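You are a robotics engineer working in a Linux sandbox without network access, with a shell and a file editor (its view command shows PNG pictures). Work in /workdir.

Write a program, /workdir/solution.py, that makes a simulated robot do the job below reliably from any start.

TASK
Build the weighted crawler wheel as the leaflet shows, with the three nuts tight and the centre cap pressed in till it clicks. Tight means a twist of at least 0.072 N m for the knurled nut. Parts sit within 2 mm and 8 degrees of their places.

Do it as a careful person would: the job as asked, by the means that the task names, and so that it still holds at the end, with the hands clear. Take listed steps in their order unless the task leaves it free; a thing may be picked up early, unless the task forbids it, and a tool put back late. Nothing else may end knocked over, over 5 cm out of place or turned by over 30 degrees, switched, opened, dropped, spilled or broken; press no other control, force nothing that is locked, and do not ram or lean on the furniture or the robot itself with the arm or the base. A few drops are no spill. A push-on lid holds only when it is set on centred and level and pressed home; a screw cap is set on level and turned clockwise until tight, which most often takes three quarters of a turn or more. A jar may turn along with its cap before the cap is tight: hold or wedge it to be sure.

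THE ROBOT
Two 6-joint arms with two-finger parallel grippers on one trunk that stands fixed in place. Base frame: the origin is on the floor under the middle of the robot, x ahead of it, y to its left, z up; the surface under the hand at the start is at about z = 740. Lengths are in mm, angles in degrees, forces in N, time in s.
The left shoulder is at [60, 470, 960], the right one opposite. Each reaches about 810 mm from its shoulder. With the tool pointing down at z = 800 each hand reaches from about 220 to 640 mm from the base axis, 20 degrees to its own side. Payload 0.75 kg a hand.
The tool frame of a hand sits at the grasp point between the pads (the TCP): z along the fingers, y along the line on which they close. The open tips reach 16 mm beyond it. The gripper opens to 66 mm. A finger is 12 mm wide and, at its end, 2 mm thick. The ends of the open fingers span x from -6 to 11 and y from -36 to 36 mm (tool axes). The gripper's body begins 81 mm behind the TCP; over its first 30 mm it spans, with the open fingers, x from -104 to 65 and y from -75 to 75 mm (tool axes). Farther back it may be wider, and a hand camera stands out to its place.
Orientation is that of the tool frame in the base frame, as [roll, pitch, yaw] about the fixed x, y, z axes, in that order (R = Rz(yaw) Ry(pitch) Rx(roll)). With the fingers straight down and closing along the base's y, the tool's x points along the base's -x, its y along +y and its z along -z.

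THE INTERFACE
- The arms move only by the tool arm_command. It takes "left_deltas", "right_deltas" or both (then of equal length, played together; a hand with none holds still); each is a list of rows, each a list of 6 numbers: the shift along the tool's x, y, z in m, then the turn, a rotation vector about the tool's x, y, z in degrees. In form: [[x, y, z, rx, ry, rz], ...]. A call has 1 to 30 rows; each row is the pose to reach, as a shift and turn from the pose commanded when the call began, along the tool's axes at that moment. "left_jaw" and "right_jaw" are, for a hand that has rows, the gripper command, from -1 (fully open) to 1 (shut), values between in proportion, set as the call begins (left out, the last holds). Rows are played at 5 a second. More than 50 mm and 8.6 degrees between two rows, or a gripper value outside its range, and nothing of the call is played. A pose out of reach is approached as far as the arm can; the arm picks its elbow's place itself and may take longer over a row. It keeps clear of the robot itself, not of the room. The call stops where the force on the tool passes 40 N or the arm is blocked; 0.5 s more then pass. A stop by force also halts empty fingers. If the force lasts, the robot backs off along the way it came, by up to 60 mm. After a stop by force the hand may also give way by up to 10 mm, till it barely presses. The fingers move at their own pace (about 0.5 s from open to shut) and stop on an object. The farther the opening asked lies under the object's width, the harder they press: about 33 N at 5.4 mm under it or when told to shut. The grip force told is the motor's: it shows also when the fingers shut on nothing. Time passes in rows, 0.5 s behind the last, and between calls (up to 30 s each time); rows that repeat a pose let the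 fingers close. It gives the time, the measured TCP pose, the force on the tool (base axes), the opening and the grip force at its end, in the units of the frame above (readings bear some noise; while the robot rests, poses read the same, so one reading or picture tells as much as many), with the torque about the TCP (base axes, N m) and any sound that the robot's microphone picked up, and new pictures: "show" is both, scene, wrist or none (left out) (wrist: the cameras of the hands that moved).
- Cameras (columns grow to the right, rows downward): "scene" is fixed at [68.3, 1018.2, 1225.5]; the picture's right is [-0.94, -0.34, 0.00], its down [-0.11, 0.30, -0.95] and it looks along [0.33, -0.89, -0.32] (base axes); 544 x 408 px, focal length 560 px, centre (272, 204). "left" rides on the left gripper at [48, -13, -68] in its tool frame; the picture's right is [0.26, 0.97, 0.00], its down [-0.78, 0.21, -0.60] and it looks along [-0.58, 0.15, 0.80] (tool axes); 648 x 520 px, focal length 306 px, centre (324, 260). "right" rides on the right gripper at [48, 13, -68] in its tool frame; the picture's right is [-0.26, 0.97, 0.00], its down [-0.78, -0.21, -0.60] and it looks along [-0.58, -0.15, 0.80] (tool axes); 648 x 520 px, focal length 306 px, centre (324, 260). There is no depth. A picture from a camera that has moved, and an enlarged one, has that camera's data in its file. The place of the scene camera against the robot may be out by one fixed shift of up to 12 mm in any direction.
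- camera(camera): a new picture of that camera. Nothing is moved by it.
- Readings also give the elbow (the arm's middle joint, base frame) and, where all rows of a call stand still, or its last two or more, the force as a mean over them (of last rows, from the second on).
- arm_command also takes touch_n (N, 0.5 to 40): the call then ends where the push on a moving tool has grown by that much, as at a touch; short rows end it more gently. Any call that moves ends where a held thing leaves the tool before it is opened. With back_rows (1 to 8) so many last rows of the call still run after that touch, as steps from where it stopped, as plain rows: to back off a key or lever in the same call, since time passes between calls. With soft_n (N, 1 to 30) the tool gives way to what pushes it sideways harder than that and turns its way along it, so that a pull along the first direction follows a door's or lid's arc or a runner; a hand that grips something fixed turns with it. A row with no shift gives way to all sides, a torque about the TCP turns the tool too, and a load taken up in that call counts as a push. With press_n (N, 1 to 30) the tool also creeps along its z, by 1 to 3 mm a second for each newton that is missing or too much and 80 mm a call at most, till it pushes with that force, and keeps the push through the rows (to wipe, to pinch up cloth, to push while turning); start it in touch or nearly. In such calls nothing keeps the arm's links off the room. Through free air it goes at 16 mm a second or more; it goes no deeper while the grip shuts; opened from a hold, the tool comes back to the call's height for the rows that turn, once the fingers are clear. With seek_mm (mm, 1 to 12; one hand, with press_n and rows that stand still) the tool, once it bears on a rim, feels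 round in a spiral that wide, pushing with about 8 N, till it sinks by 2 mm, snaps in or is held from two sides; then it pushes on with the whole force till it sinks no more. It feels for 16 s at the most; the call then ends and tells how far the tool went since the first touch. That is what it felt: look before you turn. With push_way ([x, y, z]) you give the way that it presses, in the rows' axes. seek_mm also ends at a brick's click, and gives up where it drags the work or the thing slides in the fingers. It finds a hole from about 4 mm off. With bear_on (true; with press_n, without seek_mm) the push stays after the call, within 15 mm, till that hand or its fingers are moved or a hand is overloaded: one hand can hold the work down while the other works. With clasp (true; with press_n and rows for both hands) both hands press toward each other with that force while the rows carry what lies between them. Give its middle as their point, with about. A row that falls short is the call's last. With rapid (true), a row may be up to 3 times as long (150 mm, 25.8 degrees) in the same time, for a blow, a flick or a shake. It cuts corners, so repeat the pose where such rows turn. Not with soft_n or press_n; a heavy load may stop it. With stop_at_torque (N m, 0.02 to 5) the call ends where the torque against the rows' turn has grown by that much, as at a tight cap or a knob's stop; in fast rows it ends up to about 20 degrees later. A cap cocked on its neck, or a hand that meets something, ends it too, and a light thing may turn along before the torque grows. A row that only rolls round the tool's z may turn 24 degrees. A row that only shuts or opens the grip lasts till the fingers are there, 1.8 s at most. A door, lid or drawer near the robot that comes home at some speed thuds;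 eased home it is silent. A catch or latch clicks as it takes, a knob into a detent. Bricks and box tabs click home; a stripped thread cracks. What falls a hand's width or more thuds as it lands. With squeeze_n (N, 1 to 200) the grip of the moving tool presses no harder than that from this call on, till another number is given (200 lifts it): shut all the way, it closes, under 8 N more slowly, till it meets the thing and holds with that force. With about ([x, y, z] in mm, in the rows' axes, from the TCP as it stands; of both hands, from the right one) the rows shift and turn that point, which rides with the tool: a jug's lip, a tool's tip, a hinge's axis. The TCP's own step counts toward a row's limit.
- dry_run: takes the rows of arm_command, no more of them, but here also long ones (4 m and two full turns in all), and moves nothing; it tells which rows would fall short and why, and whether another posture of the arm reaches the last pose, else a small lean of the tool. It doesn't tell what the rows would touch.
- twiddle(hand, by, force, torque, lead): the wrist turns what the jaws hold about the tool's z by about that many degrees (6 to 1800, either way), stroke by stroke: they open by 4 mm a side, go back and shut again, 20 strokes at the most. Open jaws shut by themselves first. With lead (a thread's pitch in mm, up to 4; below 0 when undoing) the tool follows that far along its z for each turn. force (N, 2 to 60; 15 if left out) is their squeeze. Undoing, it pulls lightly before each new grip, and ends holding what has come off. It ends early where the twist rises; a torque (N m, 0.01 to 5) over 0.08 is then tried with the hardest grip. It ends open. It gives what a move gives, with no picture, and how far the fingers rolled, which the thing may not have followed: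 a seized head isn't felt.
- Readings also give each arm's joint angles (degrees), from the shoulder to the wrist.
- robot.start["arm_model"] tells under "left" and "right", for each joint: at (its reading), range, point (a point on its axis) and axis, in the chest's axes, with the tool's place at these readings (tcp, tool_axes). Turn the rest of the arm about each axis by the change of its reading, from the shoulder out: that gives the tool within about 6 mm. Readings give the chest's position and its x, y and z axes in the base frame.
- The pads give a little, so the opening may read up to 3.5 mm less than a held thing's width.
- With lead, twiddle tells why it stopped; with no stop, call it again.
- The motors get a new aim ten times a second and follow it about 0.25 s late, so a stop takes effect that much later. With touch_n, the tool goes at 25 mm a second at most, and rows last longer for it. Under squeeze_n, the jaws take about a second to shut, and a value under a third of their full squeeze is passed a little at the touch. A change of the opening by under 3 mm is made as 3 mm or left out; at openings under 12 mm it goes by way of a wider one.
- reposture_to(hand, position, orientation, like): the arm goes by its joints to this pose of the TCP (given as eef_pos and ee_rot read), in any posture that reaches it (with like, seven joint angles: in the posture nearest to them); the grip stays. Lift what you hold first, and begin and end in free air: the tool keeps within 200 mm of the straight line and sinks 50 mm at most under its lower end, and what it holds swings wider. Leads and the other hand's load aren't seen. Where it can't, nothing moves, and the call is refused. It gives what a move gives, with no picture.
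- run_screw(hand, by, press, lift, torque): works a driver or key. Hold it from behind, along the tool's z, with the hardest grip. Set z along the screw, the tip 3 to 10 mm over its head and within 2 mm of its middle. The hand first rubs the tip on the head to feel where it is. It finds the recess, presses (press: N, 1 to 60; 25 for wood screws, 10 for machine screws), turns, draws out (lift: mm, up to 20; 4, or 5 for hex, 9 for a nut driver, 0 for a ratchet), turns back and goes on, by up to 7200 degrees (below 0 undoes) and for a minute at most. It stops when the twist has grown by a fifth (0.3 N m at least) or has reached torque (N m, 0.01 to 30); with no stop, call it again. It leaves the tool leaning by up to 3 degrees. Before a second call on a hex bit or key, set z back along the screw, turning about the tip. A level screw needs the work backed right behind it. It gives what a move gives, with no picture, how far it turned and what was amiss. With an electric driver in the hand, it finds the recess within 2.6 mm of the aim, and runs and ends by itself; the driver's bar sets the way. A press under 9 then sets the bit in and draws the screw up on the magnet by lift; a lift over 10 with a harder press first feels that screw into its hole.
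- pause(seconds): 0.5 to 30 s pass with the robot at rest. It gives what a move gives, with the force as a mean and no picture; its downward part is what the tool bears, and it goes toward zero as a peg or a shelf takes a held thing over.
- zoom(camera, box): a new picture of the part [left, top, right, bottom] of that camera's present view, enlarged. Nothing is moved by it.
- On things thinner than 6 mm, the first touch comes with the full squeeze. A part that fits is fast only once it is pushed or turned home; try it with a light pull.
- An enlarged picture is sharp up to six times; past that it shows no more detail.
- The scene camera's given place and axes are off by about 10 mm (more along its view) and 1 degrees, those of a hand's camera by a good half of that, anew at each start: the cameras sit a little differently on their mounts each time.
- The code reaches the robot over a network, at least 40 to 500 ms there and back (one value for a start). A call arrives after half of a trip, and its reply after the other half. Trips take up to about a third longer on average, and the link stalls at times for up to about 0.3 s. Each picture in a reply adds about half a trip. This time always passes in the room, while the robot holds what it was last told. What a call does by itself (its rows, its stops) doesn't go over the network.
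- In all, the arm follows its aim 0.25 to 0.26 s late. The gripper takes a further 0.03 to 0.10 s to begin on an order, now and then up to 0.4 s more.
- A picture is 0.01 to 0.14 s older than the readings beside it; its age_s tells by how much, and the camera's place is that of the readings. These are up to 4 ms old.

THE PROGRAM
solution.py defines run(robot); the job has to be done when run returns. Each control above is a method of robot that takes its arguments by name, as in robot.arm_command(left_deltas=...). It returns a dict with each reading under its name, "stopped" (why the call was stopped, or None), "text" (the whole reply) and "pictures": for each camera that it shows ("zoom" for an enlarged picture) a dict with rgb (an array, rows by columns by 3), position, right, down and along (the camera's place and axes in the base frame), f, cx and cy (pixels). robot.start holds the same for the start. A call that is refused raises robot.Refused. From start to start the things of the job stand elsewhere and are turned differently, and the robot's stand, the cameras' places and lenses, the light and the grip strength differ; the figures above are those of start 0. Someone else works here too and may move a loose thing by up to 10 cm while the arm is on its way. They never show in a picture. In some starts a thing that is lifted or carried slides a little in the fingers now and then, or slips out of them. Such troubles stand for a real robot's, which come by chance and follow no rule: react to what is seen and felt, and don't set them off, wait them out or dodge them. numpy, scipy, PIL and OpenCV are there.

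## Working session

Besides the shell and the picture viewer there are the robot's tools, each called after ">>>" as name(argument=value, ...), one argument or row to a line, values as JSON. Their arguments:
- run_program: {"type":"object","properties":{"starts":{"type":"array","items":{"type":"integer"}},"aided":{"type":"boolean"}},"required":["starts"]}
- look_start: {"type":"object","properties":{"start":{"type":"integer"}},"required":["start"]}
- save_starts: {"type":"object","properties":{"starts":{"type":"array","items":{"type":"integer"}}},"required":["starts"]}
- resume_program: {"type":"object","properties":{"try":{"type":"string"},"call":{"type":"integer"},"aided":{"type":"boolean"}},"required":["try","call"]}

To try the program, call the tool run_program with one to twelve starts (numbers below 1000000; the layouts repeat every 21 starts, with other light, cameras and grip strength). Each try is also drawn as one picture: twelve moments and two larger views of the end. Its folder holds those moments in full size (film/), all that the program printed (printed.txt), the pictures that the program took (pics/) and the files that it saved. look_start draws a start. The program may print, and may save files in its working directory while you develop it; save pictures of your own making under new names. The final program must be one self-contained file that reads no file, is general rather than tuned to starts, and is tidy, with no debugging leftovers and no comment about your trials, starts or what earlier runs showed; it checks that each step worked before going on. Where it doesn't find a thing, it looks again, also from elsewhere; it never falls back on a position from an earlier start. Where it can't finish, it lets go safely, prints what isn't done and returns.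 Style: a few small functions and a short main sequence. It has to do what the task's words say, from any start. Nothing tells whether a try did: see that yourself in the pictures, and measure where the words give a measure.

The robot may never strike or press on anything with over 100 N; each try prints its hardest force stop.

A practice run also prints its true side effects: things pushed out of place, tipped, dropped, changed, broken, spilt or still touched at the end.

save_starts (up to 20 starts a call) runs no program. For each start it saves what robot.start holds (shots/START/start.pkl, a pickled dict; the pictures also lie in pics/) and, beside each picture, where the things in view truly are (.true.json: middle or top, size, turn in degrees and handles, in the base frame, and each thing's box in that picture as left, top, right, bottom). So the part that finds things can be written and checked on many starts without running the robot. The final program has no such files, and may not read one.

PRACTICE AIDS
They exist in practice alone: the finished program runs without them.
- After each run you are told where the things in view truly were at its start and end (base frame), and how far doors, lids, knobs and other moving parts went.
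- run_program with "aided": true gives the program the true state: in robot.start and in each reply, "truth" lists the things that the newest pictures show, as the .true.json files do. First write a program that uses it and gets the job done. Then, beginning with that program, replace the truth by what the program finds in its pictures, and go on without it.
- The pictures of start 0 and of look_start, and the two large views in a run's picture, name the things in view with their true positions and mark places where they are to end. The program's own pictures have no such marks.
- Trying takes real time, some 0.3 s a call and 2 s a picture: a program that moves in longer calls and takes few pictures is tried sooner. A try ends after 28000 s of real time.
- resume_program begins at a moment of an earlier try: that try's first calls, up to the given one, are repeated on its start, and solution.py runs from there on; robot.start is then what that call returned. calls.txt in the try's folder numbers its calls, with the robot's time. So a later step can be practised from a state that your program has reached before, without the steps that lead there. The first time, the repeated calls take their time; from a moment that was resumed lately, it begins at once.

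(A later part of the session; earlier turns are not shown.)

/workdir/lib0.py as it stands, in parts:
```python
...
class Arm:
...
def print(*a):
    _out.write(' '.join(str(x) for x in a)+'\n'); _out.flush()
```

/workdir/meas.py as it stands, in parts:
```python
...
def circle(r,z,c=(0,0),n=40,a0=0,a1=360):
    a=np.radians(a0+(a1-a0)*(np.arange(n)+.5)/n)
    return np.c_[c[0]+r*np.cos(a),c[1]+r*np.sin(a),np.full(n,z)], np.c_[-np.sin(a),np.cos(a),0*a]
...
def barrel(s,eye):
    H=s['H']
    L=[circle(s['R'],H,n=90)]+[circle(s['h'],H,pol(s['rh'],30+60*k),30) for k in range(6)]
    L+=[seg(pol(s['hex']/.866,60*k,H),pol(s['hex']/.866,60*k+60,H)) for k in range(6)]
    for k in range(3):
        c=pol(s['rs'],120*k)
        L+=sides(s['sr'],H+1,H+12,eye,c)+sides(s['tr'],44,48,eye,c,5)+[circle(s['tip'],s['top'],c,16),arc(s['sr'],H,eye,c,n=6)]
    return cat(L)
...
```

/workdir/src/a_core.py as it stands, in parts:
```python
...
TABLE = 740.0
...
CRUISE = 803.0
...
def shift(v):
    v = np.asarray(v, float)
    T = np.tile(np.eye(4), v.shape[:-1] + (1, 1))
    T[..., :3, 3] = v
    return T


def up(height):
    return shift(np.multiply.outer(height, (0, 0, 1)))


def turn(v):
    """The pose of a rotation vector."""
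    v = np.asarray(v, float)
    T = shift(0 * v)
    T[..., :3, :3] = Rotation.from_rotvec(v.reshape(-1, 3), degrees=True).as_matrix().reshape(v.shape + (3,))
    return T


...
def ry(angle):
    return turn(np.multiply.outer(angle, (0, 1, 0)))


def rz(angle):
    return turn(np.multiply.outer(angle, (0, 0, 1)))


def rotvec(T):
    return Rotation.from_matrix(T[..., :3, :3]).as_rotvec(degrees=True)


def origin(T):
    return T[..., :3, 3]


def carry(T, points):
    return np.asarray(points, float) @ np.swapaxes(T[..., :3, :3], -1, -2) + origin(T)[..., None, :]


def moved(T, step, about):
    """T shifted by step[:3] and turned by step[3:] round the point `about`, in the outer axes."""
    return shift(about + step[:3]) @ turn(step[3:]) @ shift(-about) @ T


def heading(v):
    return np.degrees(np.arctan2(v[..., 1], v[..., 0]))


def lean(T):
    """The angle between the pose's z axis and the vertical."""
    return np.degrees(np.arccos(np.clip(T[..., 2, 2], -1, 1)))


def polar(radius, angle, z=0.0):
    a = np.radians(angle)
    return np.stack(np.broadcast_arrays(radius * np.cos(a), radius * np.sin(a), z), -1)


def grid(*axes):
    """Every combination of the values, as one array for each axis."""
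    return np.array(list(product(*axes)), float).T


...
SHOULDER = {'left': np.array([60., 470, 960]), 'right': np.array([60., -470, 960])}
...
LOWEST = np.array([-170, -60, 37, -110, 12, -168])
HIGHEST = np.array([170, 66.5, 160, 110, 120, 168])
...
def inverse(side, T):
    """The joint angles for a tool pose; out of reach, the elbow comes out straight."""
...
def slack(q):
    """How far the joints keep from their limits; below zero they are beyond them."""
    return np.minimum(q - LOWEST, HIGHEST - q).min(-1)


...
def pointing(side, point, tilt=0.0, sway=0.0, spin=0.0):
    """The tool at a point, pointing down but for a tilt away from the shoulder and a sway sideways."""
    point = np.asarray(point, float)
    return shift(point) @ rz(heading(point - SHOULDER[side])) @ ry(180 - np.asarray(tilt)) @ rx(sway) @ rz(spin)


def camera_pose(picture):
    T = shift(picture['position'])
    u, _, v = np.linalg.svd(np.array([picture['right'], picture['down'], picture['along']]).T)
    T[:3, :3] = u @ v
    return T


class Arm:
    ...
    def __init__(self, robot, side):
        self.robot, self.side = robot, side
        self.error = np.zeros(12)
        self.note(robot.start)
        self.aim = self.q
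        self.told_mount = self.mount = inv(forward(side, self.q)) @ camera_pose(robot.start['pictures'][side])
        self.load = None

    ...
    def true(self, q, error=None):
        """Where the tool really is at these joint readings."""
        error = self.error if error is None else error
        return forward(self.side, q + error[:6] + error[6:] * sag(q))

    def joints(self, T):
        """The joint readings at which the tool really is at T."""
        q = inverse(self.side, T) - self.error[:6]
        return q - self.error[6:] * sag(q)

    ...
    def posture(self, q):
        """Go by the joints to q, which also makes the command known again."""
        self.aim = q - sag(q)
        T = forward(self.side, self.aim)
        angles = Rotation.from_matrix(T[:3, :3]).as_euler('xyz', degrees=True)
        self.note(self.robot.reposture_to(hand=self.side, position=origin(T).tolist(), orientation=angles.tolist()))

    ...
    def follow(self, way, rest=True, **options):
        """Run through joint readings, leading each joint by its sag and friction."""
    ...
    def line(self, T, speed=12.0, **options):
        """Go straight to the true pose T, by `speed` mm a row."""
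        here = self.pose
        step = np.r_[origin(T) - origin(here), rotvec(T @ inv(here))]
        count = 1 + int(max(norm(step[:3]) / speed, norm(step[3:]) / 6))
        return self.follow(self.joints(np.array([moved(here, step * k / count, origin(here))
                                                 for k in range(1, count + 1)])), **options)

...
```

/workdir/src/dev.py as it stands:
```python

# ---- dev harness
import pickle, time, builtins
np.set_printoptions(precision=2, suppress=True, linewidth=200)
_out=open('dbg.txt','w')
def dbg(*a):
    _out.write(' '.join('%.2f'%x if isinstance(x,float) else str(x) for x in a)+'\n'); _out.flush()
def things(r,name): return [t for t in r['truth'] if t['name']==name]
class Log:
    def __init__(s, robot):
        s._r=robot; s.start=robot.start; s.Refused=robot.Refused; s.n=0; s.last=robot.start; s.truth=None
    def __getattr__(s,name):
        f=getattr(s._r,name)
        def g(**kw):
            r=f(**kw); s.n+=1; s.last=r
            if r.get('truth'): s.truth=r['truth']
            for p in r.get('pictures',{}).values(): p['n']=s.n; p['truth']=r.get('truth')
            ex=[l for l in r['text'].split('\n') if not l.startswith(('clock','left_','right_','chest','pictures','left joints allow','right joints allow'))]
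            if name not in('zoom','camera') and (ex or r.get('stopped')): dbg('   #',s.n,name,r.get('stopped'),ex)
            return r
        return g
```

```bash
cd /workdir && cat > src/b_shapes.py <<'E'


# ---------------------------------------------------------------- the shapes of the parts and the hand

def arc(radius, z, centre=(0, 0, 0), start=0, stop=360):
    """Points on a level arc and their tangents."""
    count = int(4 + (10 + 2.2 * radius) * (stop - start) / 360)
    a = start + (stop - start) * (np.arange(count) + .5) / count
    return np.c_[polar(radius, a, z) + centre, polar(1, a + 90)]


def segment(a, b, count=None):
    a, b = np.array(a, float), np.array(b, float)
    count = count or int(3 + norm(b - a) / 1.8)
    return np.c_[np.linspace(a, b, count + 2)[1:-1], np.tile((b - a) / norm(b - a), (count, 1))]


def hexagon(flats, z):
    return [segment(polar(flats / 3**.5, a, z), polar(flats / 3**.5, a + 60, z)) for a in range(0, 360, 60)]


def tube(radius, bottom, top, bore=0.0, at=(0, 0, 0)):
    return np.array([at[0], at[1], bore, radius, bottom, top])


def behind_tube(points, eye, solid, margin):
    """Which points a tube, grown by the margin, hides from the eye."""
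    bore, radius, bottom, top = solid[2:] + margin * np.array([-1, 1, -1, 1])
    ray, off = eye - points, points[:, :2] - solid[:2]
    ends = np.sort(np.clip((np.array([[bottom], [top]]) - points[:, 2]) / (ray[:, 2] + 1e-9), 0, 1), 0)
    nearest = np.clip(-(off * ray[:, :2]).sum(1) / (ray[:, :2]**2).sum(1), *ends)
    away = [norm(off + t[:, None] * ray[:, :2], axis=1) for t in (nearest, *ends)]
    return (ends[1] > ends[0]) & (away[0] < radius) & (np.maximum(away[1], away[2]) > bore)


class Shape:
    """Edges to look for, tubes whose outlines count as edges too, and cores that only hide things."""

    def __init__(self, edges, tubes=(), cores=()):
        self.fixed, self.tubes, self.cores = np.vstack(edges), list(tubes), list(tubes) + list(cores)
        self.radius = norm(self.fixed[:, :2], axis=1).max()
        self.height = self.fixed[:, 2].max()
        self.middle = np.array([0, 0, self.height / 2])

    def hides(self, points, eye, margin):
        hidden = np.zeros(len(points), bool)
        for solid in self.cores:
            hidden |= behind_tube(points, eye, solid, margin)
        return hidden

    def edges(self, eye):
        """The points and tangents that an eye, given in the shape's own frame, can see."""
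        found = [self.fixed]
        for x, y, _, radius, bottom, top in self.tubes:
            toward = eye[:2] - (x, y)
            half = np.degrees(np.arccos(min(1, radius / norm(toward))))
            found += [segment(polar(radius, a, bottom) + (x, y, 0), polar(radius, a, top) + (x, y, 0))
                      for a in heading(toward) + np.array([half, -half]) if half > 35]
        found = np.vstack(found)
        return found[~self.hides(found[:, :3], eye, -.06)]


STUDS = polar(23, np.arange(0, 360, 120))
BORES = polar(17.5, np.arange(30, 390, 60))
DECK, STUD_TIP = 25.8, 51.0
STUD_TUBES = [t for s in STUDS for t in (tube(1.8, DECK, 42, at=s), tube(2, 43, 49, at=s))]
STUD_TIPS = [arc(1.1, STUD_TIP, s) for s in STUDS]

BARREL = Shape([arc(27.27, DECK), *hexagon(12.85, DECK), *[arc(6, DECK, b) for b in BORES], *STUD_TIPS],
               STUD_TUBES, [tube(27.27, 0, DECK)])
HUB = Shape([*hexagon(12, 0), *hexagon(12, 26), arc(2.1, 0), arc(2.1, 26),
             *[segment(polar(6.93, a, 0), polar(6.93, a, 26), 10) for a in range(0, 360, 60)]], [], [tube(6.05, 0, 26)])
SLUG = Shape([arc(5.5, .7), arc(5.5, 30.3), arc(4.8, 31), arc(4.8, 0)], [tube(5.5, .7, 30.3)], [tube(4.8, 0, 31)])
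FACE = Shape([arc(27.3, 14), arc(27.3, 0), arc(4.6, 14), *[arc(2.4, 14, s) for s in STUDS]], [tube(27.3, 0, 14)])
TYRE = Shape([arc(27.8, 42), arc(27.8, 0), arc(59, 36), arc(59, 6)], [tube(59, 6, 36, 28)], [tube(50, 0, 42, 27.8)])
RING = Shape([arc(31, 6), arc(31, 0), arc(18, 6), arc(18, 0), *[arc(2.4, 6, s) for s in STUDS]], [tube(31, 0, 6, 18)])
NUT = Shape([arc(6.4, 0), arc(6.4, 11), arc(2.2, 0), arc(2.2, 11)], [tube(6.4, 0, 11)])
CAP = Shape([arc(8, 7), arc(8, 21), arc(7, 22), arc(4.5, 1), arc(3.5, 0), arc(4.5, 7)],
            [tube(8, 7, 21), tube(4.5, 1, 7)], [tube(7, 21, 22), tube(3.5, 0, 1)])

TIP = np.array([3.75, 0, 16.2])
FINGER = np.array([[(8.66, 0, 16.2), (8.66, 1.87, 16.2), (-1.16, 1.87, 16.2), (-1.16, 0, 16.2)],
                   [(15.8, 3.55, -20), (15.8, 17.95, -20), (-14.23, 17.95, -20), (-14.23, 3.55, -20)],
                   [(21, 4, -37), (21, 26, -37), (-21, 26, -37), (-21, 4, -37)],
                   [(19, 4, -52), (19, 28, -52), (-25, 28, -52), (-25, 4, -52)],
                   [(8, 4, -81), (8, 30, -81), (-25, 30, -81), (-25, 4, -81)]])
FINGER_FACES = [ConvexHull(FINGER[k:k + 2].reshape(-1, 3)).equations for k in range(4)]


def behind_fingers(points, eye, opening, margin):
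    """Which points the fingers hide from the eye; all in the tool's frame."""
    hidden = np.zeros(len(points), bool)
    for sign, faces in product((1, -1), FINGER_FACES):
        a, b = (((p * (1, sign, 1) - (0, opening / 2, 0)) @ faces[:, :3].T + faces[:, 3] - margin) for p in (points, eye))
        t = a / (a - b + 1e-9)
        enter, leave = np.where(a > 0, np.where(b > 0, 2, t), 0).max(1), np.where((a <= 0) & (b > 0), t, 1).min(1)
        hidden |= enter < leave
    return hidden


def finger_outline(opening, eye):
    """The edges of the two fingertips that stand out against the background."""
    edges = []
    for sign in (1, -1):
        tip, root = (FINGER[:2] + (0, opening / 2, 0)) * (1, sign, 1)
        edges.append(segment(tip[1], root[1]))
        if sign * eye[1] < opening / 2 - 3:
            edges += [segment(tip[0], tip[3]), segment(tip[3], root[3])]
    return Shape(edges)
E
cat > src/c_vision.py <<'E'


# ---------------------------------------------------------------- measuring in pictures

FREE = np.array([20., 20, 20, 30, 30, 30])
UPRIGHT = np.array([20., 20, 2, .7, .7, 30])


class View:
    """A picture from a hand camera, with the true place of that camera."""

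    def __init__(self, arm, picture):
        self.rgb, self.f = picture['rgb'], picture['f']
        self.centre = np.array([picture['cx'], picture['cy']]) - .5
        self.q = inverse(arm.side, camera_pose(picture) @ inv(arm.told_mount))
        self.arm, self.opening, self.tool = arm, arm.opening, arm.true(self.q)
        self.camera = self.tool @ arm.mount
        self.covers = []

    def project(self, points):
        local = carry(inv(self.camera), points)
        return local[..., :2] / np.maximum(local[..., 2:], 1e-3) * self.f + self.centre

    def hides(self, points, margin=.6):
        """Which points lie outside the picture, behind a finger or behind one of the covers."""
        eye = origin(self.camera)
        hidden = (abs(self.project(points) - (323.5, 259.5)) > (320, 256)).any(1)
        if self.opening is not None:
            hidden |= behind_fingers(carry(inv(self.tool), points), origin(self.arm.mount), self.opening, margin)
        for shape, T in self.covers:
            hidden |= shape.hides(carry(inv(T), points), carry(inv(T), [eye])[0], margin)
        return hidden

    def outline(self, shape, T):
        """The visible edge points of a shape: in space, in the picture, and their normals there."""
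        edges = shape.edges(origin(inv(T) @ self.camera))
        points = carry(T, edges[:, :3])
        seen = ~self.hides(points)
        points, at = points[seen], self.project(points[seen])
        along = self.project(points + .01 * edges[seen, 3:] @ T[:3, :3].T) - at
        return points, at, along[:, ::-1] * (1, -1) / (norm(along, axis=1, keepdims=True) + 1e-12)

    def nearest_edges(self, at, normal, span):
        """The offset along each normal to the best edge nearby, and how clear that edge is (0 to 1)."""
        steps = np.arange(-span - 1.5, span + 1.6, .5)
        spots = at[:, None] + steps[:, None] * normal[:, None]
        along = normal[:, None, ::-1] * (1, -1)
        image = self.rgb.astype(np.float32)
        profile = np.mean([cv2.remap(image, np.float32(spots + k * along), None, cv2.INTER_LINEAR,
                                     borderMode=cv2.BORDER_REPLICATE) for k in np.linspace(-2.4, 2.4, 5)], 0)
        profile = cv2.GaussianBlur(profile, (7, 1), 1.4)
        slope = norm(profile[:, 2:] - profile[:, :-2], axis=2)
        peak = (slope[:, 1:-1] >= slope[:, :-2]) & (slope[:, 1:-1] > slope[:, 2:])
        contrast = peak * slope[:, 1:-1] / (profile[:, 2:-2].mean(2) + 25)
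        best = np.argmax(np.sqrt(contrast) * np.exp(-.5 * (steps[2:-2] / span)**2), 1)
        rows = np.arange(len(at))
        a, b, c = (slope[rows, best + k] for k in range(3))
        offset = steps[best + 2] + np.clip(.25 * (a - c) / np.minimum(a - 2 * b + c, -1e-6), -.5, .5)
        return offset, np.clip((contrast[rows, best] - .02) / .05, 0, 1)


def refine(sights, T, doubt=FREE, spans=(10, 7, 5, 3, 2, 2), prior=None):
    """Fit the pose T to the edges in the (view, shape) pairs; `doubt` is how far it may be from the prior.

    Gives the pose and the share of the edge points that found a clear edge."""
    prior, middle = T if prior is None else prior, sights[0][1].middle[None]
    for span in spans:
        centre, slopes, offsets, weights = carry(T, middle)[0], [], [], []
        for view, shape in sights:
            points, at, normal = view.outline(shape, T)
            if len(points) < 8:
                return T, 0.0
            offset, weight = view.nearest_edges(at, normal, span)
            nudged = carry(moved_all(.01 * np.eye(6), centre), points)
            slopes.append(((view.project(nudged) - at) * normal).sum(2).T / .01)
            offsets.append(offset)
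            weights.append(weight)
        J, offset, weight = np.vstack(slopes), np.concatenate(offsets), np.concatenate(weights)
        gone = np.r_[centre - carry(prior, middle)[0], rotvec(T @ inv(prior))]
        step, scale = np.zeros(6), max(.6, span / 4)
        for _ in range(5):
            w = weight / (1 + ((J @ step - offset) / scale)**2) * 30 / (len(offset) * scale**2)
            step = np.linalg.solve(J.T * w @ J + np.diag(doubt**-2.), J.T * w @ offset - gone / doubt**2)
        T = moved(T, step, centre)
    return T, float(np.mean(weight * np.exp(-.5 * ((J @ step - offset) / 1.2)**2)))


def moved_all(steps, about):
    return shift(about + steps[:, :3]) @ turn(steps[:, 3:]) @ shift(-about)


def candidates(view, shape, poses, reach):
    """Slide each pose over the picture by up to `reach` mm to where its edges match best; best first."""
    centre = carry(poses[0], shape.middle[None])
    per_mm = view.f / carry(inv(view.camera), centre)[0, 2]
    size = np.hypot(shape.radius, shape.height / 2) + 3
    fine = min(per_mm * 1.5, 12 / size**.55)
    half, wide = int(size * fine) + 4, int((size + reach) * fine) + 4
    zoom, at = fine / per_mm, view.project(centre)[0]
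    image = cv2.GaussianBlur(np.log(view.rgb.astype(np.float32) + 20), (0, 0), max(.5, .5 / zoom))
    image = cv2.warpAffine(image, np.c_[zoom * np.eye(2), wide - zoom * at], (2 * wide + 1,) * 2,
                           borderMode=cv2.BORDER_REPLICATE)
    gx, gy = cv2.Sobel(image, -1, 1, 0) / 8, cv2.Sobel(image, -1, 0, 1) / 8
    field = np.dstack([(gx * gx - gy * gy).sum(2), 2 * (gx * gy).sum(2)])
    field = cv2.GaussianBlur(field / ((gx * gx + gy * gy).sum(2)[..., None] + .05**2), (0, 0), .7)
    found = []
    for T in poses:
        _, spots, normal = view.outline(shape, T)
        u, v = np.clip(np.round((spots - at) * zoom).astype(int) + half, 0, 2 * half).T
        template = np.zeros((2 * half + 1, 2 * half + 1, 2), np.float32)
        np.add.at(template, (v, u), polar(1, 2 * heading(normal))[:, :2] / (len(u) + 10))
        _, score, _, where = cv2.minMaxLoc(cv2.matchTemplate(field, template, cv2.TM_CCORR))
        found.append((score, shift(view.camera[:3, :2] @ (np.add(where, half - wide) / fine)) @ T))
    return [T for _, T in sorted(found, key=lambda pair: -pair[0])]


def snap(arm, point=None, width=None):
    """A picture from the hand; with a point, enlarged so that it spans about `width` mm there."""
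    if point is None:
        return View(arm, arm.robot.camera(camera=arm.side)['pictures'][arm.side])
    local = carry(inv(arm.pose @ arm.mount), [point])[0]
    half = np.array([324, 260]) * np.clip(306 * width / local[2] / 520, 1 / 5, 1)
    at = np.clip(local[:2] / local[2] * 306 + (324, 260), half, (648, 520) - half)
    return View(arm, arm.robot.zoom(camera=arm.side, box=np.r_[at - half, at + half].tolist())['pictures']['zoom'])


def find_mount(arm):
    """Learn where the camera really sits on the hand, from the fingers at three openings."""
    views = []
    for opening in (15, 40, 66):
        arm.jaws(opening)
        views.append(snap(arm, origin(arm.pose @ up(5)), 110))
    for view in views:
        view.camera = arm.told_mount
    best = (None, 0)
    for start in grid((-5, 5), (-5, 5), (-6, 6)).T:
        sights = [(view, finger_outline(view.opening, origin(arm.told_mount) - start)) for view in views]
        for view in views:
            view.gap, view.opening = view.opening, None
        found = refine(sights, shift(start), np.array([9, 9, 9, .4, .4, .4]), (45, 30, 20, 12, 6, 3, 2), np.eye(4))
        for view in views:
            view.opening = view.gap
        best = max(best, found, key=lambda pair: pair[1])
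    arm.mount = inv(best[0]) @ arm.told_mount
    return best[1]
E
cat > src/devdraw.py <<'E'

def overlay(view,items,scale=1):
    im=(255*(view.rgb/255.)**.7).astype(np.uint8)[...,::-1].copy()
    if scale!=1: im=cv2.resize(im,None,fx=scale,fy=scale,interpolation=cv2.INTER_CUBIC)
    for shape,T in items:
        for u in view.outline(shape,T)[1]: cv2.circle(im,tuple(int(x) for x in np.round(((u+.5)*scale-.5)*16)),14,(0,255,0),-1,cv2.LINE_AA,4)
    return im
def sheet(ims,cols,name,scale=1):
    ims=list(ims)+[ims[0]*0]*(-len(ims)%cols)
    im=np.vstack([np.hstack(ims[i:i+cols]) for i in range(0,len(ims),cols)])
    cv2.imwrite(name,cv2.resize(im,None,fx=scale,fy=scale,interpolation=cv2.INTER_AREA))
E
cat > o1.py <<'E'
for f in('a_core','b_shapes','c_vision','devdraw'): exec(open(f'src/{f}.py').read())
import pickle,time
np.set_printoptions(precision=2,suppress=True,linewidth=200)
G=pickle.load(open('fingerpics.pkl','rb')); S,ms=pickle.load(open('fingerfit.pkl','rb'))
MR={'left':turn([-31.16,-24.,72.41]),'right':turn([-25.7,-33.39,100.78])}; MT={'left':np.array([47.5,-12.6,-67.4]),'right':np.array([47.5,12.6,-67.4])}
class A:
    error=np.zeros(12); true=Arm.true
    def jaws(s,o): pass
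    pose=np.eye(4)
ims=[]
for g,m in zip(G,ms):
    a=A(); a.side=g[1]; a.told_mount=a.mount=shift(MT[a.side])@MR[a.side]; pics=list(g[2][1::2])
    def snap(arm,*k):
        p=pics.pop(); arm.opening=p['open']; return View(arm,p)
    t=time.time(); sc=find_mount(a); print(g[0],g[1],'%.2f'%sc,origin(a.mount)-MT[a.side]-m[:3],rotvec(a.mount@inv(MR[a.side]))-m[3:],'%.1f'%(time.time()-t))
    if g[0] in('25','22'):
      for p in g[2][0:5:4]:
        a.opening=p['open']; v=View(a,p); u,w=np.meshgrid(np.arange(0,648,4),np.arange(0,520,4)); P=carry(v.camera,np.c_[(u.ravel()-324)/306,(w.ravel()-260)/306,np.ones(u.size)]*300)
        h=cv2.resize(v.hides(P).reshape(u.shape).astype(np.uint8),(648,520),interpolation=0)>0; im=overlay(v,[]); im[h,2]=160; ims.append(im)
sheet(ims,4,'v/a.png',.6)
E
python3 o1.py
```

```text
21 left 0.98 [ 0.12 -0.04 -0.5 ] [0.   0.03 0.  ] 0.3
21 right 0.97 [-0.04  0.51 -0.63] [0.15 0.11 0.2 ] 0.3
22 left 0.97 [ 0.06  0.22 -0.35] [0.07 0.05 0.1 ] 0.3
22 right 0.97 [ 0.02 -0.11 -0.42] [-0.04  0.09 -0.06] 0.3
23 left 0.97 [ 0.09 -0.05 -0.51] [-0.04  0.03  0.01] 0.3
23 right 0.93 [ 0.11 -0.12 -0.61] [-0.02  0.06 -0.08] 0.3
24 left 0.96 [ 0.1   0.04 -0.42] [0.03 0.02 0.02] 0.2
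24 right 0.96 [ 0.12 -0.19 -0.37] [-0.06  0.07 -0.15] 0.4
25 left 0.96 [ 0.12  0.17 -0.52] [0.07 0.05 0.11] 0.3
25 right 0.97 [ 0.13  0.01 -0.38] [-0.01 -0.02 -0.01] 0.3
26 left 0.97 [ 0.09  0.08 -0.39] [0.03 0.02 0.04] 0.2
26 right 0.98 [ 0.11 -0.01 -0.53] [-0.01  0.04 -0.02] 0.3
27 left 0.97 [ 0.08  0.04 -0.45] [0.04 0.04 0.02] 0.3
27 right 0.97 [ 0.15 -0.06 -0.49] [-0.06 -0.   -0.04] 0.3
28 left 0.97 [ 0.14  0.11 -0.37] [ 0.05 -0.01  0.05] 0.3
28 right 0.97 [ 0.1   0.03 -0.4 ] [-0.01 -0.    0.01] 0.3
```

View /workdir/v/a.png

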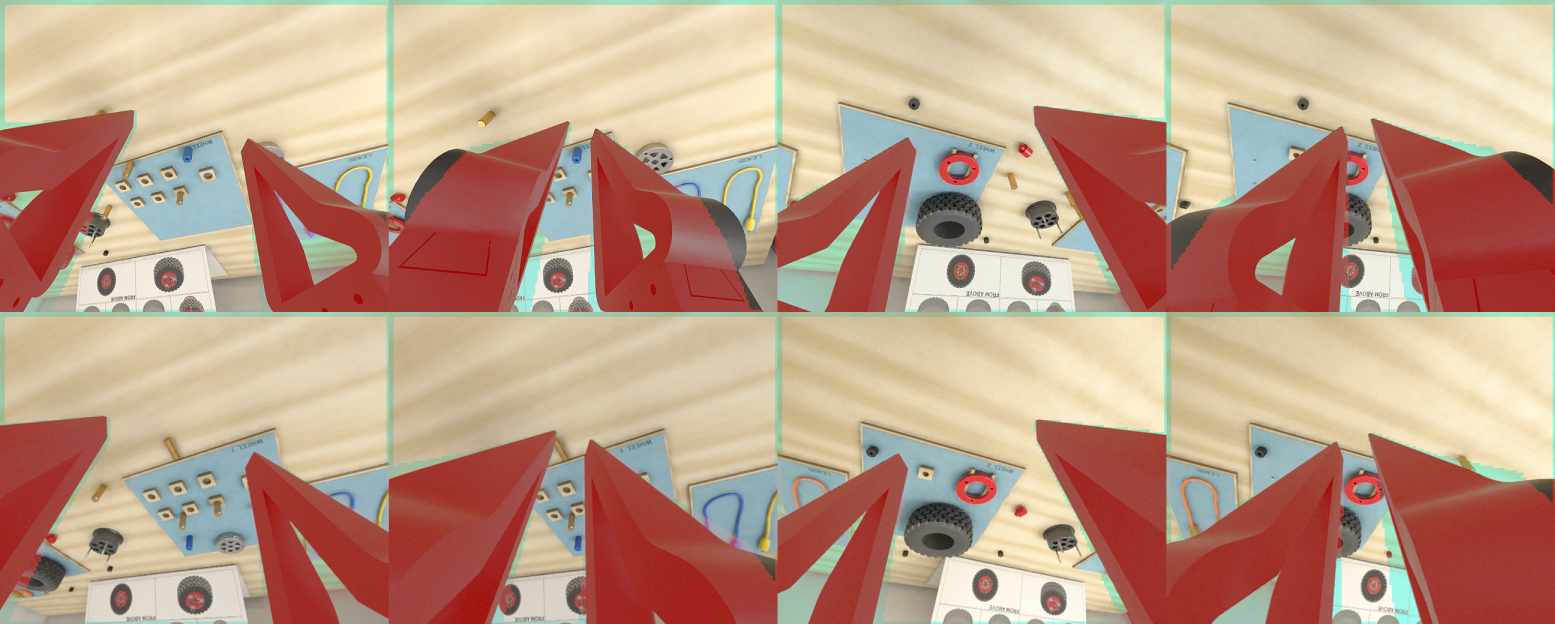

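```bash
cd /workdir && python3 - <<'E'
s=open('src/b_shapes.py').read()
s=s.replace("[(21, 4, -37), (21, 26, -37), (-21, 26, -37), (-21, 4, -37)]","[(21, 4, -37), (21, 28, -37), (-21, 28, -37), (-21, 4, -37)]")
s=s.replace("[(19, 4, -52), (19, 28, -52), (-25, 28, -52), (-25, 4, -52)]","[(20, 4, -52), (20, 33, -52), (-25, 33, -52), (-25, 4, -52)]")
s=s.replace("[(8, 4, -81), (8, 30, -81), (-25, 30, -81), (-25, 4, -81)]","[(8, 4, -81), (8, 33, -81), (-25, 33, -81), (-25, 4, -81)]")
s+='''

def block(xs, ys, zs):
    return grid(xs, ys, zs).T


FINGER_SKIN = np.array([[np.interp(-z, -FINGER[:, 0, 2], FINGER[:, k, axis]) for axis in range(3)]
                        for z in (16.2, 13, 9, 4, -2, -10, -20, -37, -52, -81) for k in range(4)]).reshape(-1, 4, 3)
FINGER_SKIN = np.concatenate([FINGER_SKIN, (FINGER_SKIN[:, :2] + FINGER_SKIN[:, :1:-1]) / 2], 1).reshape(-1, 3)
BODY_SKIN = np.vstack([block((-32, 3, 38), np.linspace(-100, 100, 11), (-81, -115)),
                       block((38, 52, 65), (-28, -14, 0, 14, 28), (-61, -85)),
                       block((-55, -72, -89, -106), (-34, -17, 0, 17, 34), (-103, -130)),
                       block((-35, 0, 35), (-35, 0, 35), (-150, -200))])


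def hand_skin(opening):
    """Points all over the hand, in the tool's frame."""
    finger = FINGER_SKIN + (0, opening / 2, 0)
    return np.vstack([finger, finger * (1, -1, 1), BODY_SKIN])
'''
open('src/b_shapes.py','w').write(s)
E
cat > o2.py <<'E'
for f in('a_core','b_shapes','c_vision','devdraw'): exec(open(f'src/{f}.py').read())
np.set_printoptions(precision=2,suppress=True,linewidth=200)
MR={'left':turn([-31.16,-24.,72.41]),'right':turn([-25.7,-33.39,100.78])}; MT={'left':np.array([47.5,-12.6,-67.4]),'right':np.array([47.5,12.6,-67.4])}
P=block(np.arange(255,760,15),np.arange(-600,561,15),[749]); P=P[np.min([norm((P-s)[:,:2],axis=1) for s in SHOULDER.values()],0)<770]
P=P[(P[:,0]<680)|(abs(P[:,1]+50)>150)]
def cover(side,az,r,tilt,z=950):
    sg=-1 if side=='left' else 1
    T=pointing(side,SHOULDER[side]*(1,1,0)+polar(r,sg*az,z),tilt)
    if slack(inverse(side,T))<2 or origin(T)[0]>600: return None
    v=View.__new__(View); v.f=306; v.centre=np.array([323.5,259.5]); v.tool=T; v.arm=type('A',(),dict(mount=shift(MT[side])@MR[side])); v.camera=T@v.arm.mount; v.opening=66; v.covers=[]
    d=P-origin(v.camera); return ~v.hides(P,2)*(norm(d,axis=1)<430)
C={}
for az,r,t in grid(range(-10,75,8),range(280,600,40),(0,15,30)).T:
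    c=[cover(s,az,r,t) for s in SHOULDER]
    if c[0] is not None: C[(az,r,t)]=c[0]*1+c[1]
w=np.where((P[:,1]>-520)&(P[:,1]<400),1,.3)
def val(n): return (w*np.array([0,5,8,10,11,11.3])[np.minimum(n,5)]).sum()
for N in(7,8,9):
    ch=[]
    for i in range(N*4):
        if len(ch)==N: ch.pop(0)
        n=sum(C[k] for k in ch); ch.append(max([k for k in C if all(norm(polar(k[1],k[0])-polar(j[1],j[0]))>70 for j in ch)],key=lambda k:val(n+C[k])))
    n=sum(C[k] for k in ch); print(N,sorted(tuple(map(int,k)) for k in ch),np.bincount(n[w==1]))
E
python3 o2.py
```

```text
7 [(14, 280, 0), (14, 480, 30), (30, 320, 0), (30, 480, 15), (38, 400, 0), (38, 520, 0), (54, 280, 0)] [ 13 151 408 628 567 184  20]
8 [(14, 280, 0), (14, 480, 30), (22, 440, 0), (22, 520, 15), (30, 280, 0), (46, 280, 0), (46, 400, 0), (46, 520, 0)] [ 10  37 317 647 641 266  43  10]
9 [(14, 280, 0), (14, 480, 30), (22, 440, 0), (22, 520, 15), (30, 280, 0), (38, 400, 0), (38, 520, 0), (46, 280, 0), (70, 520, 0)] [  8  17 205 496 681 416 130  18]
```

```bash
cd /workdir && cat > src/d_cell.py <<'E'


# ---------------------------------------------------------------- moving about and learning the arms' errors

def skin(arm, opening=None):
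    """Points on the hand and on what it holds, in the tool's frame."""
    points = hand_skin(arm.opening if opening is None else opening)
    return points if arm.load is None else np.vstack([points, carry(arm.load.grip, arm.load.shape.skin)])


def headroom(cell, arm, T):
    """How far the hand at T is above the cruising height and the leaflet."""
    points = carry(T, skin(arm))
    return (points[..., 2] - np.maximum(CRUISE, cell.leaflet_height(points) + 15)).min(-1)


def raised(cell, arm, T):
    return up(np.maximum(0, -headroom(cell, arm, T))) @ T


def travel(cell, arm, T, **options):
    """Swing over to T at the cruising height or above; the other arm is parked first."""
    for other in cell.arms:
        if other is not arm and not other.parked:
            park(cell, other)
    if headroom(cell, arm, arm.pose) < -8:
        arm.line(raised(cell, arm, arm.pose), 20)
    goal = arm.joints(raised(cell, arm, T))
    count = 1 + int((abs(goal - arm.q) / (4, 4, 6, 7, 7, 7)).max())
    way = arm.joints(raised(cell, arm, arm.true(np.linspace(arm.q, goal, count + 1)[1:])))
    arm.parked = False
    return arm.follow(np.clip(way, LOWEST - 3, HIGHEST + 2), **options)


def stance(arm, bearing, reach, tilt=0, z=950):
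    """A pose in front of the shoulder; the bearing counts toward the middle of the bench."""
    shoulder = SHOULDER[arm.side]
    return pointing(arm.side, shoulder * (1, 1, 0) + polar(reach, -np.sign(shoulder[1]) * bearing, z), tilt)


def park(cell, arm):
    arm.parked = True
    others, cell.arms = cell.arms, [arm]
    travel(cell, arm, stance(arm, 14, 280))
    cell.arms, arm.parked = others, True


def viewpoints(cell, arm, point, distances, count):
    """Reachable poses that point the hand at a point, as unlike each other as may be."""
    tilt, sway, spin, distance = grid(range(-10, 50, 10), (-25, -12, 0, 12, 25), range(-120, 121, 30), distances)
    poses = pointing(arm.side, point, tilt, sway, spin) @ up(-distance)
    slant = lean(poses @ ry(160))
    poses = poses[(slack(arm.joints(poses)) > 1) & (headroom(cell, arm, poses) > 0) & (slant < 42)]
    if not len(poses):
        return []
    spread = arm.joints(poses) * (3, 3, 1.5, 1, 1, .4)
    chosen = [np.argmin(norm(spread - spread.mean(0), axis=1))]
    while len(chosen) < count:
        chosen.append(np.argmax(norm(spread[:, None] - spread[chosen], axis=2).min(1)))
    return [poses[k] for k in chosen[:1] + sorted(chosen[1:], key=lambda k: spread[k, 5])]


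def locate(view, shape, poses, reach, doubt=FREE):
    """The best fit of a shape near the given poses, and its score."""
    fits = [refine([(view, shape)], T, doubt) for T in candidates(view, shape, poses, reach)[:3]]
    return max(fits, key=lambda fit: fit[1])


def calibrate(cell):
    """Fit both arms' joint errors, and each place of the barrel, to all sightings of the barrel."""
    doubt = np.tile([2.] * 6 + [.7] * 6, 2)

    def misfit(x):
        out = [x[:24] / doubt]
        for arm, error in zip(cell.arms, x[:24].reshape(2, 12)):
            mine = [s[1:] for s in cell.sightings if s[0] is arm]
            if mine:
                place, q, seen = map(np.array, zip(*mine))
                at = x[24:].reshape(-1, 3)[place]
                deck = shift(at * (1, 1, 0)) @ up(TABLE + DECK) @ rz(at[:, 2])
                expected = inv(arm.true(q, error) @ arm.mount) @ deck
                off, far = origin(expected) - origin(seen), norm(origin(seen), axis=1, keepdims=True)
                off -= .6 * origin(seen) * (off * origin(seen)).sum(1, keepdims=True) / far**2
                twist = (rotvec(inv(expected) @ seen) + 60) % 120 - 60
                out += [(off / (.002 * far)).ravel(), (twist / (.001 * far)).ravel()]
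        return np.concatenate(out)

    x = least_squares(misfit, np.r_[cell.arms[0].error, cell.arms[1].error, np.ravel(cell.places)], loss='soft_l1',
                      f_scale=2, max_nfev=40).x
    cell.arms[0].error, cell.arms[1].error, cell.places = x[:12], x[12:24], list(x[24:].reshape(-1, 3))
    cell.barrel.pose = shift((*x[-3:-1], TABLE)) @ rz(x[-1])
    return misfit(x)


def study_barrel(cell, arm, distances, count):
    """Look at the barrel from several sides and learn the arm's errors from that; gives the good views' number."""
    good = 0
    for T in viewpoints(cell, arm, origin(cell.barrel.pose @ up(DECK)), distances, count):
        travel(cell, arm, T)
        rough = not any(s[0] is arm for s in cell.sightings)
        view = snap(arm, origin(cell.barrel.pose @ up(DECK)), 190 if rough else 95)
        poses = cell.barrel.pose @ rz(np.arange(0, 120, 8) if rough else np.array([0]))
        seen, score = locate(view, BARREL, poses, 60 if rough else 25)
        dbg('barrel', arm.side, score, origin(seen), lean(seen))
        if score > .5:
            good += 1
            cell.sightings.append((arm, len(cell.places) - 1, view.q, inv(view.camera) @ seen @ up(DECK)))
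            if rough and len(cell.sightings) == 1:
                cell.places[-1] = np.r_[origin(seen)[:2], heading(seen[:, 0])]
            r = calibrate(cell)
            dbg('   rms', r[24:].std(), arm.error, cell.places[-1])
    return good
E
sed -i 's/        self.load = None/        self.load, self.parked = None, True/' src/a_core.py
cat > t3.py <<'E'
class Thing: pass
class Cell:
    def leaflet_height(s,p): return 740+np.maximum(0,p[...,0]-660)*1.15*(abs(p[...,1]+55)<270)
def pack(v,**k): return dict(rgb=v.rgb,f=v.f,centre=v.centre,q=v.q,side=v.arm.side,opening=v.opening,tool=v.tool,camera=v.camera,mount=v.arm.mount,**k)
def run(robot):
    robot=Log(robot); c=Cell(); c.arms=[Arm(robot,s) for s in('left','right')]; out=[]
    B=things(robot.start,'wheel barrel')[0]; c.barrel=Thing(); c.barrel.pose=shift((*B['centre'][:2],740)); c.sightings=[]; c.places=[np.r_[B['centre'][:2],0]]
    for a in c.arms: a.posture(a.joints(stance(a,14,280)))
    for a in c.arms: dbg('mount',find_mount(a),origin(a.mount)-origin(a.told_mount))
    for a in c.arms: study_barrel(c,a,(90,130,170),6)
    th={}
    for a in c.arms[::-1]:
        for k in[(14,280,0),(30,280,0),(46,280,0),(38,400,0),(70,520,0),(38,520,0),(22,520,15),(14,480,30),(22,440,0)][::-1]:
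            travel(c,a,stance(a,*k)); out.append(pack(snap(a),kind='survey'))
            for t in robot.truth: th[t['name'],tuple(t.get('centre',[0]))]=t
    rng=np.random.default_rng(int(abs(robot.start['left_eef_pos'][0])*10))
    for a in c.arms:
        n=0
        for t in sorted(th.values(),key=lambda t:(-t.get('tilt',0),t.get('centre',[0,0])[1])):
            W={'brass slug':55,'hex hub':55,'knurled nut':50,'centre cap':50,'spoked face':85,'bead ring':90,'crawler tyre':160}.get(t['name'])
            if not W or (t['centre'][1]>-30)!=(a.side=='left'): continue
            if t['name']=='brass slug':
                n+=1
                if n>2: continue
            vp=viewpoints(c,a,np.array(t['centre']),(75,100,125),5)
            for i in sorted(rng.permutation(len(vp))[:3 if 'tyre' in t['name'] else 2]):
                travel(c,a,vp[i]); out.append(pack(snap(a,t['centre'],W),kind=t['name'],t=t))
    pickle.dump(dict(views=out,truth=list(th.values()),barrel=c.barrel.pose),open('data.pkl','wb'))
E
cat src/a_core.py src/b_shapes.py src/c_vision.py src/d_cell.py src/dev.py t3.py > solution.py
```

```text
(no output)
```

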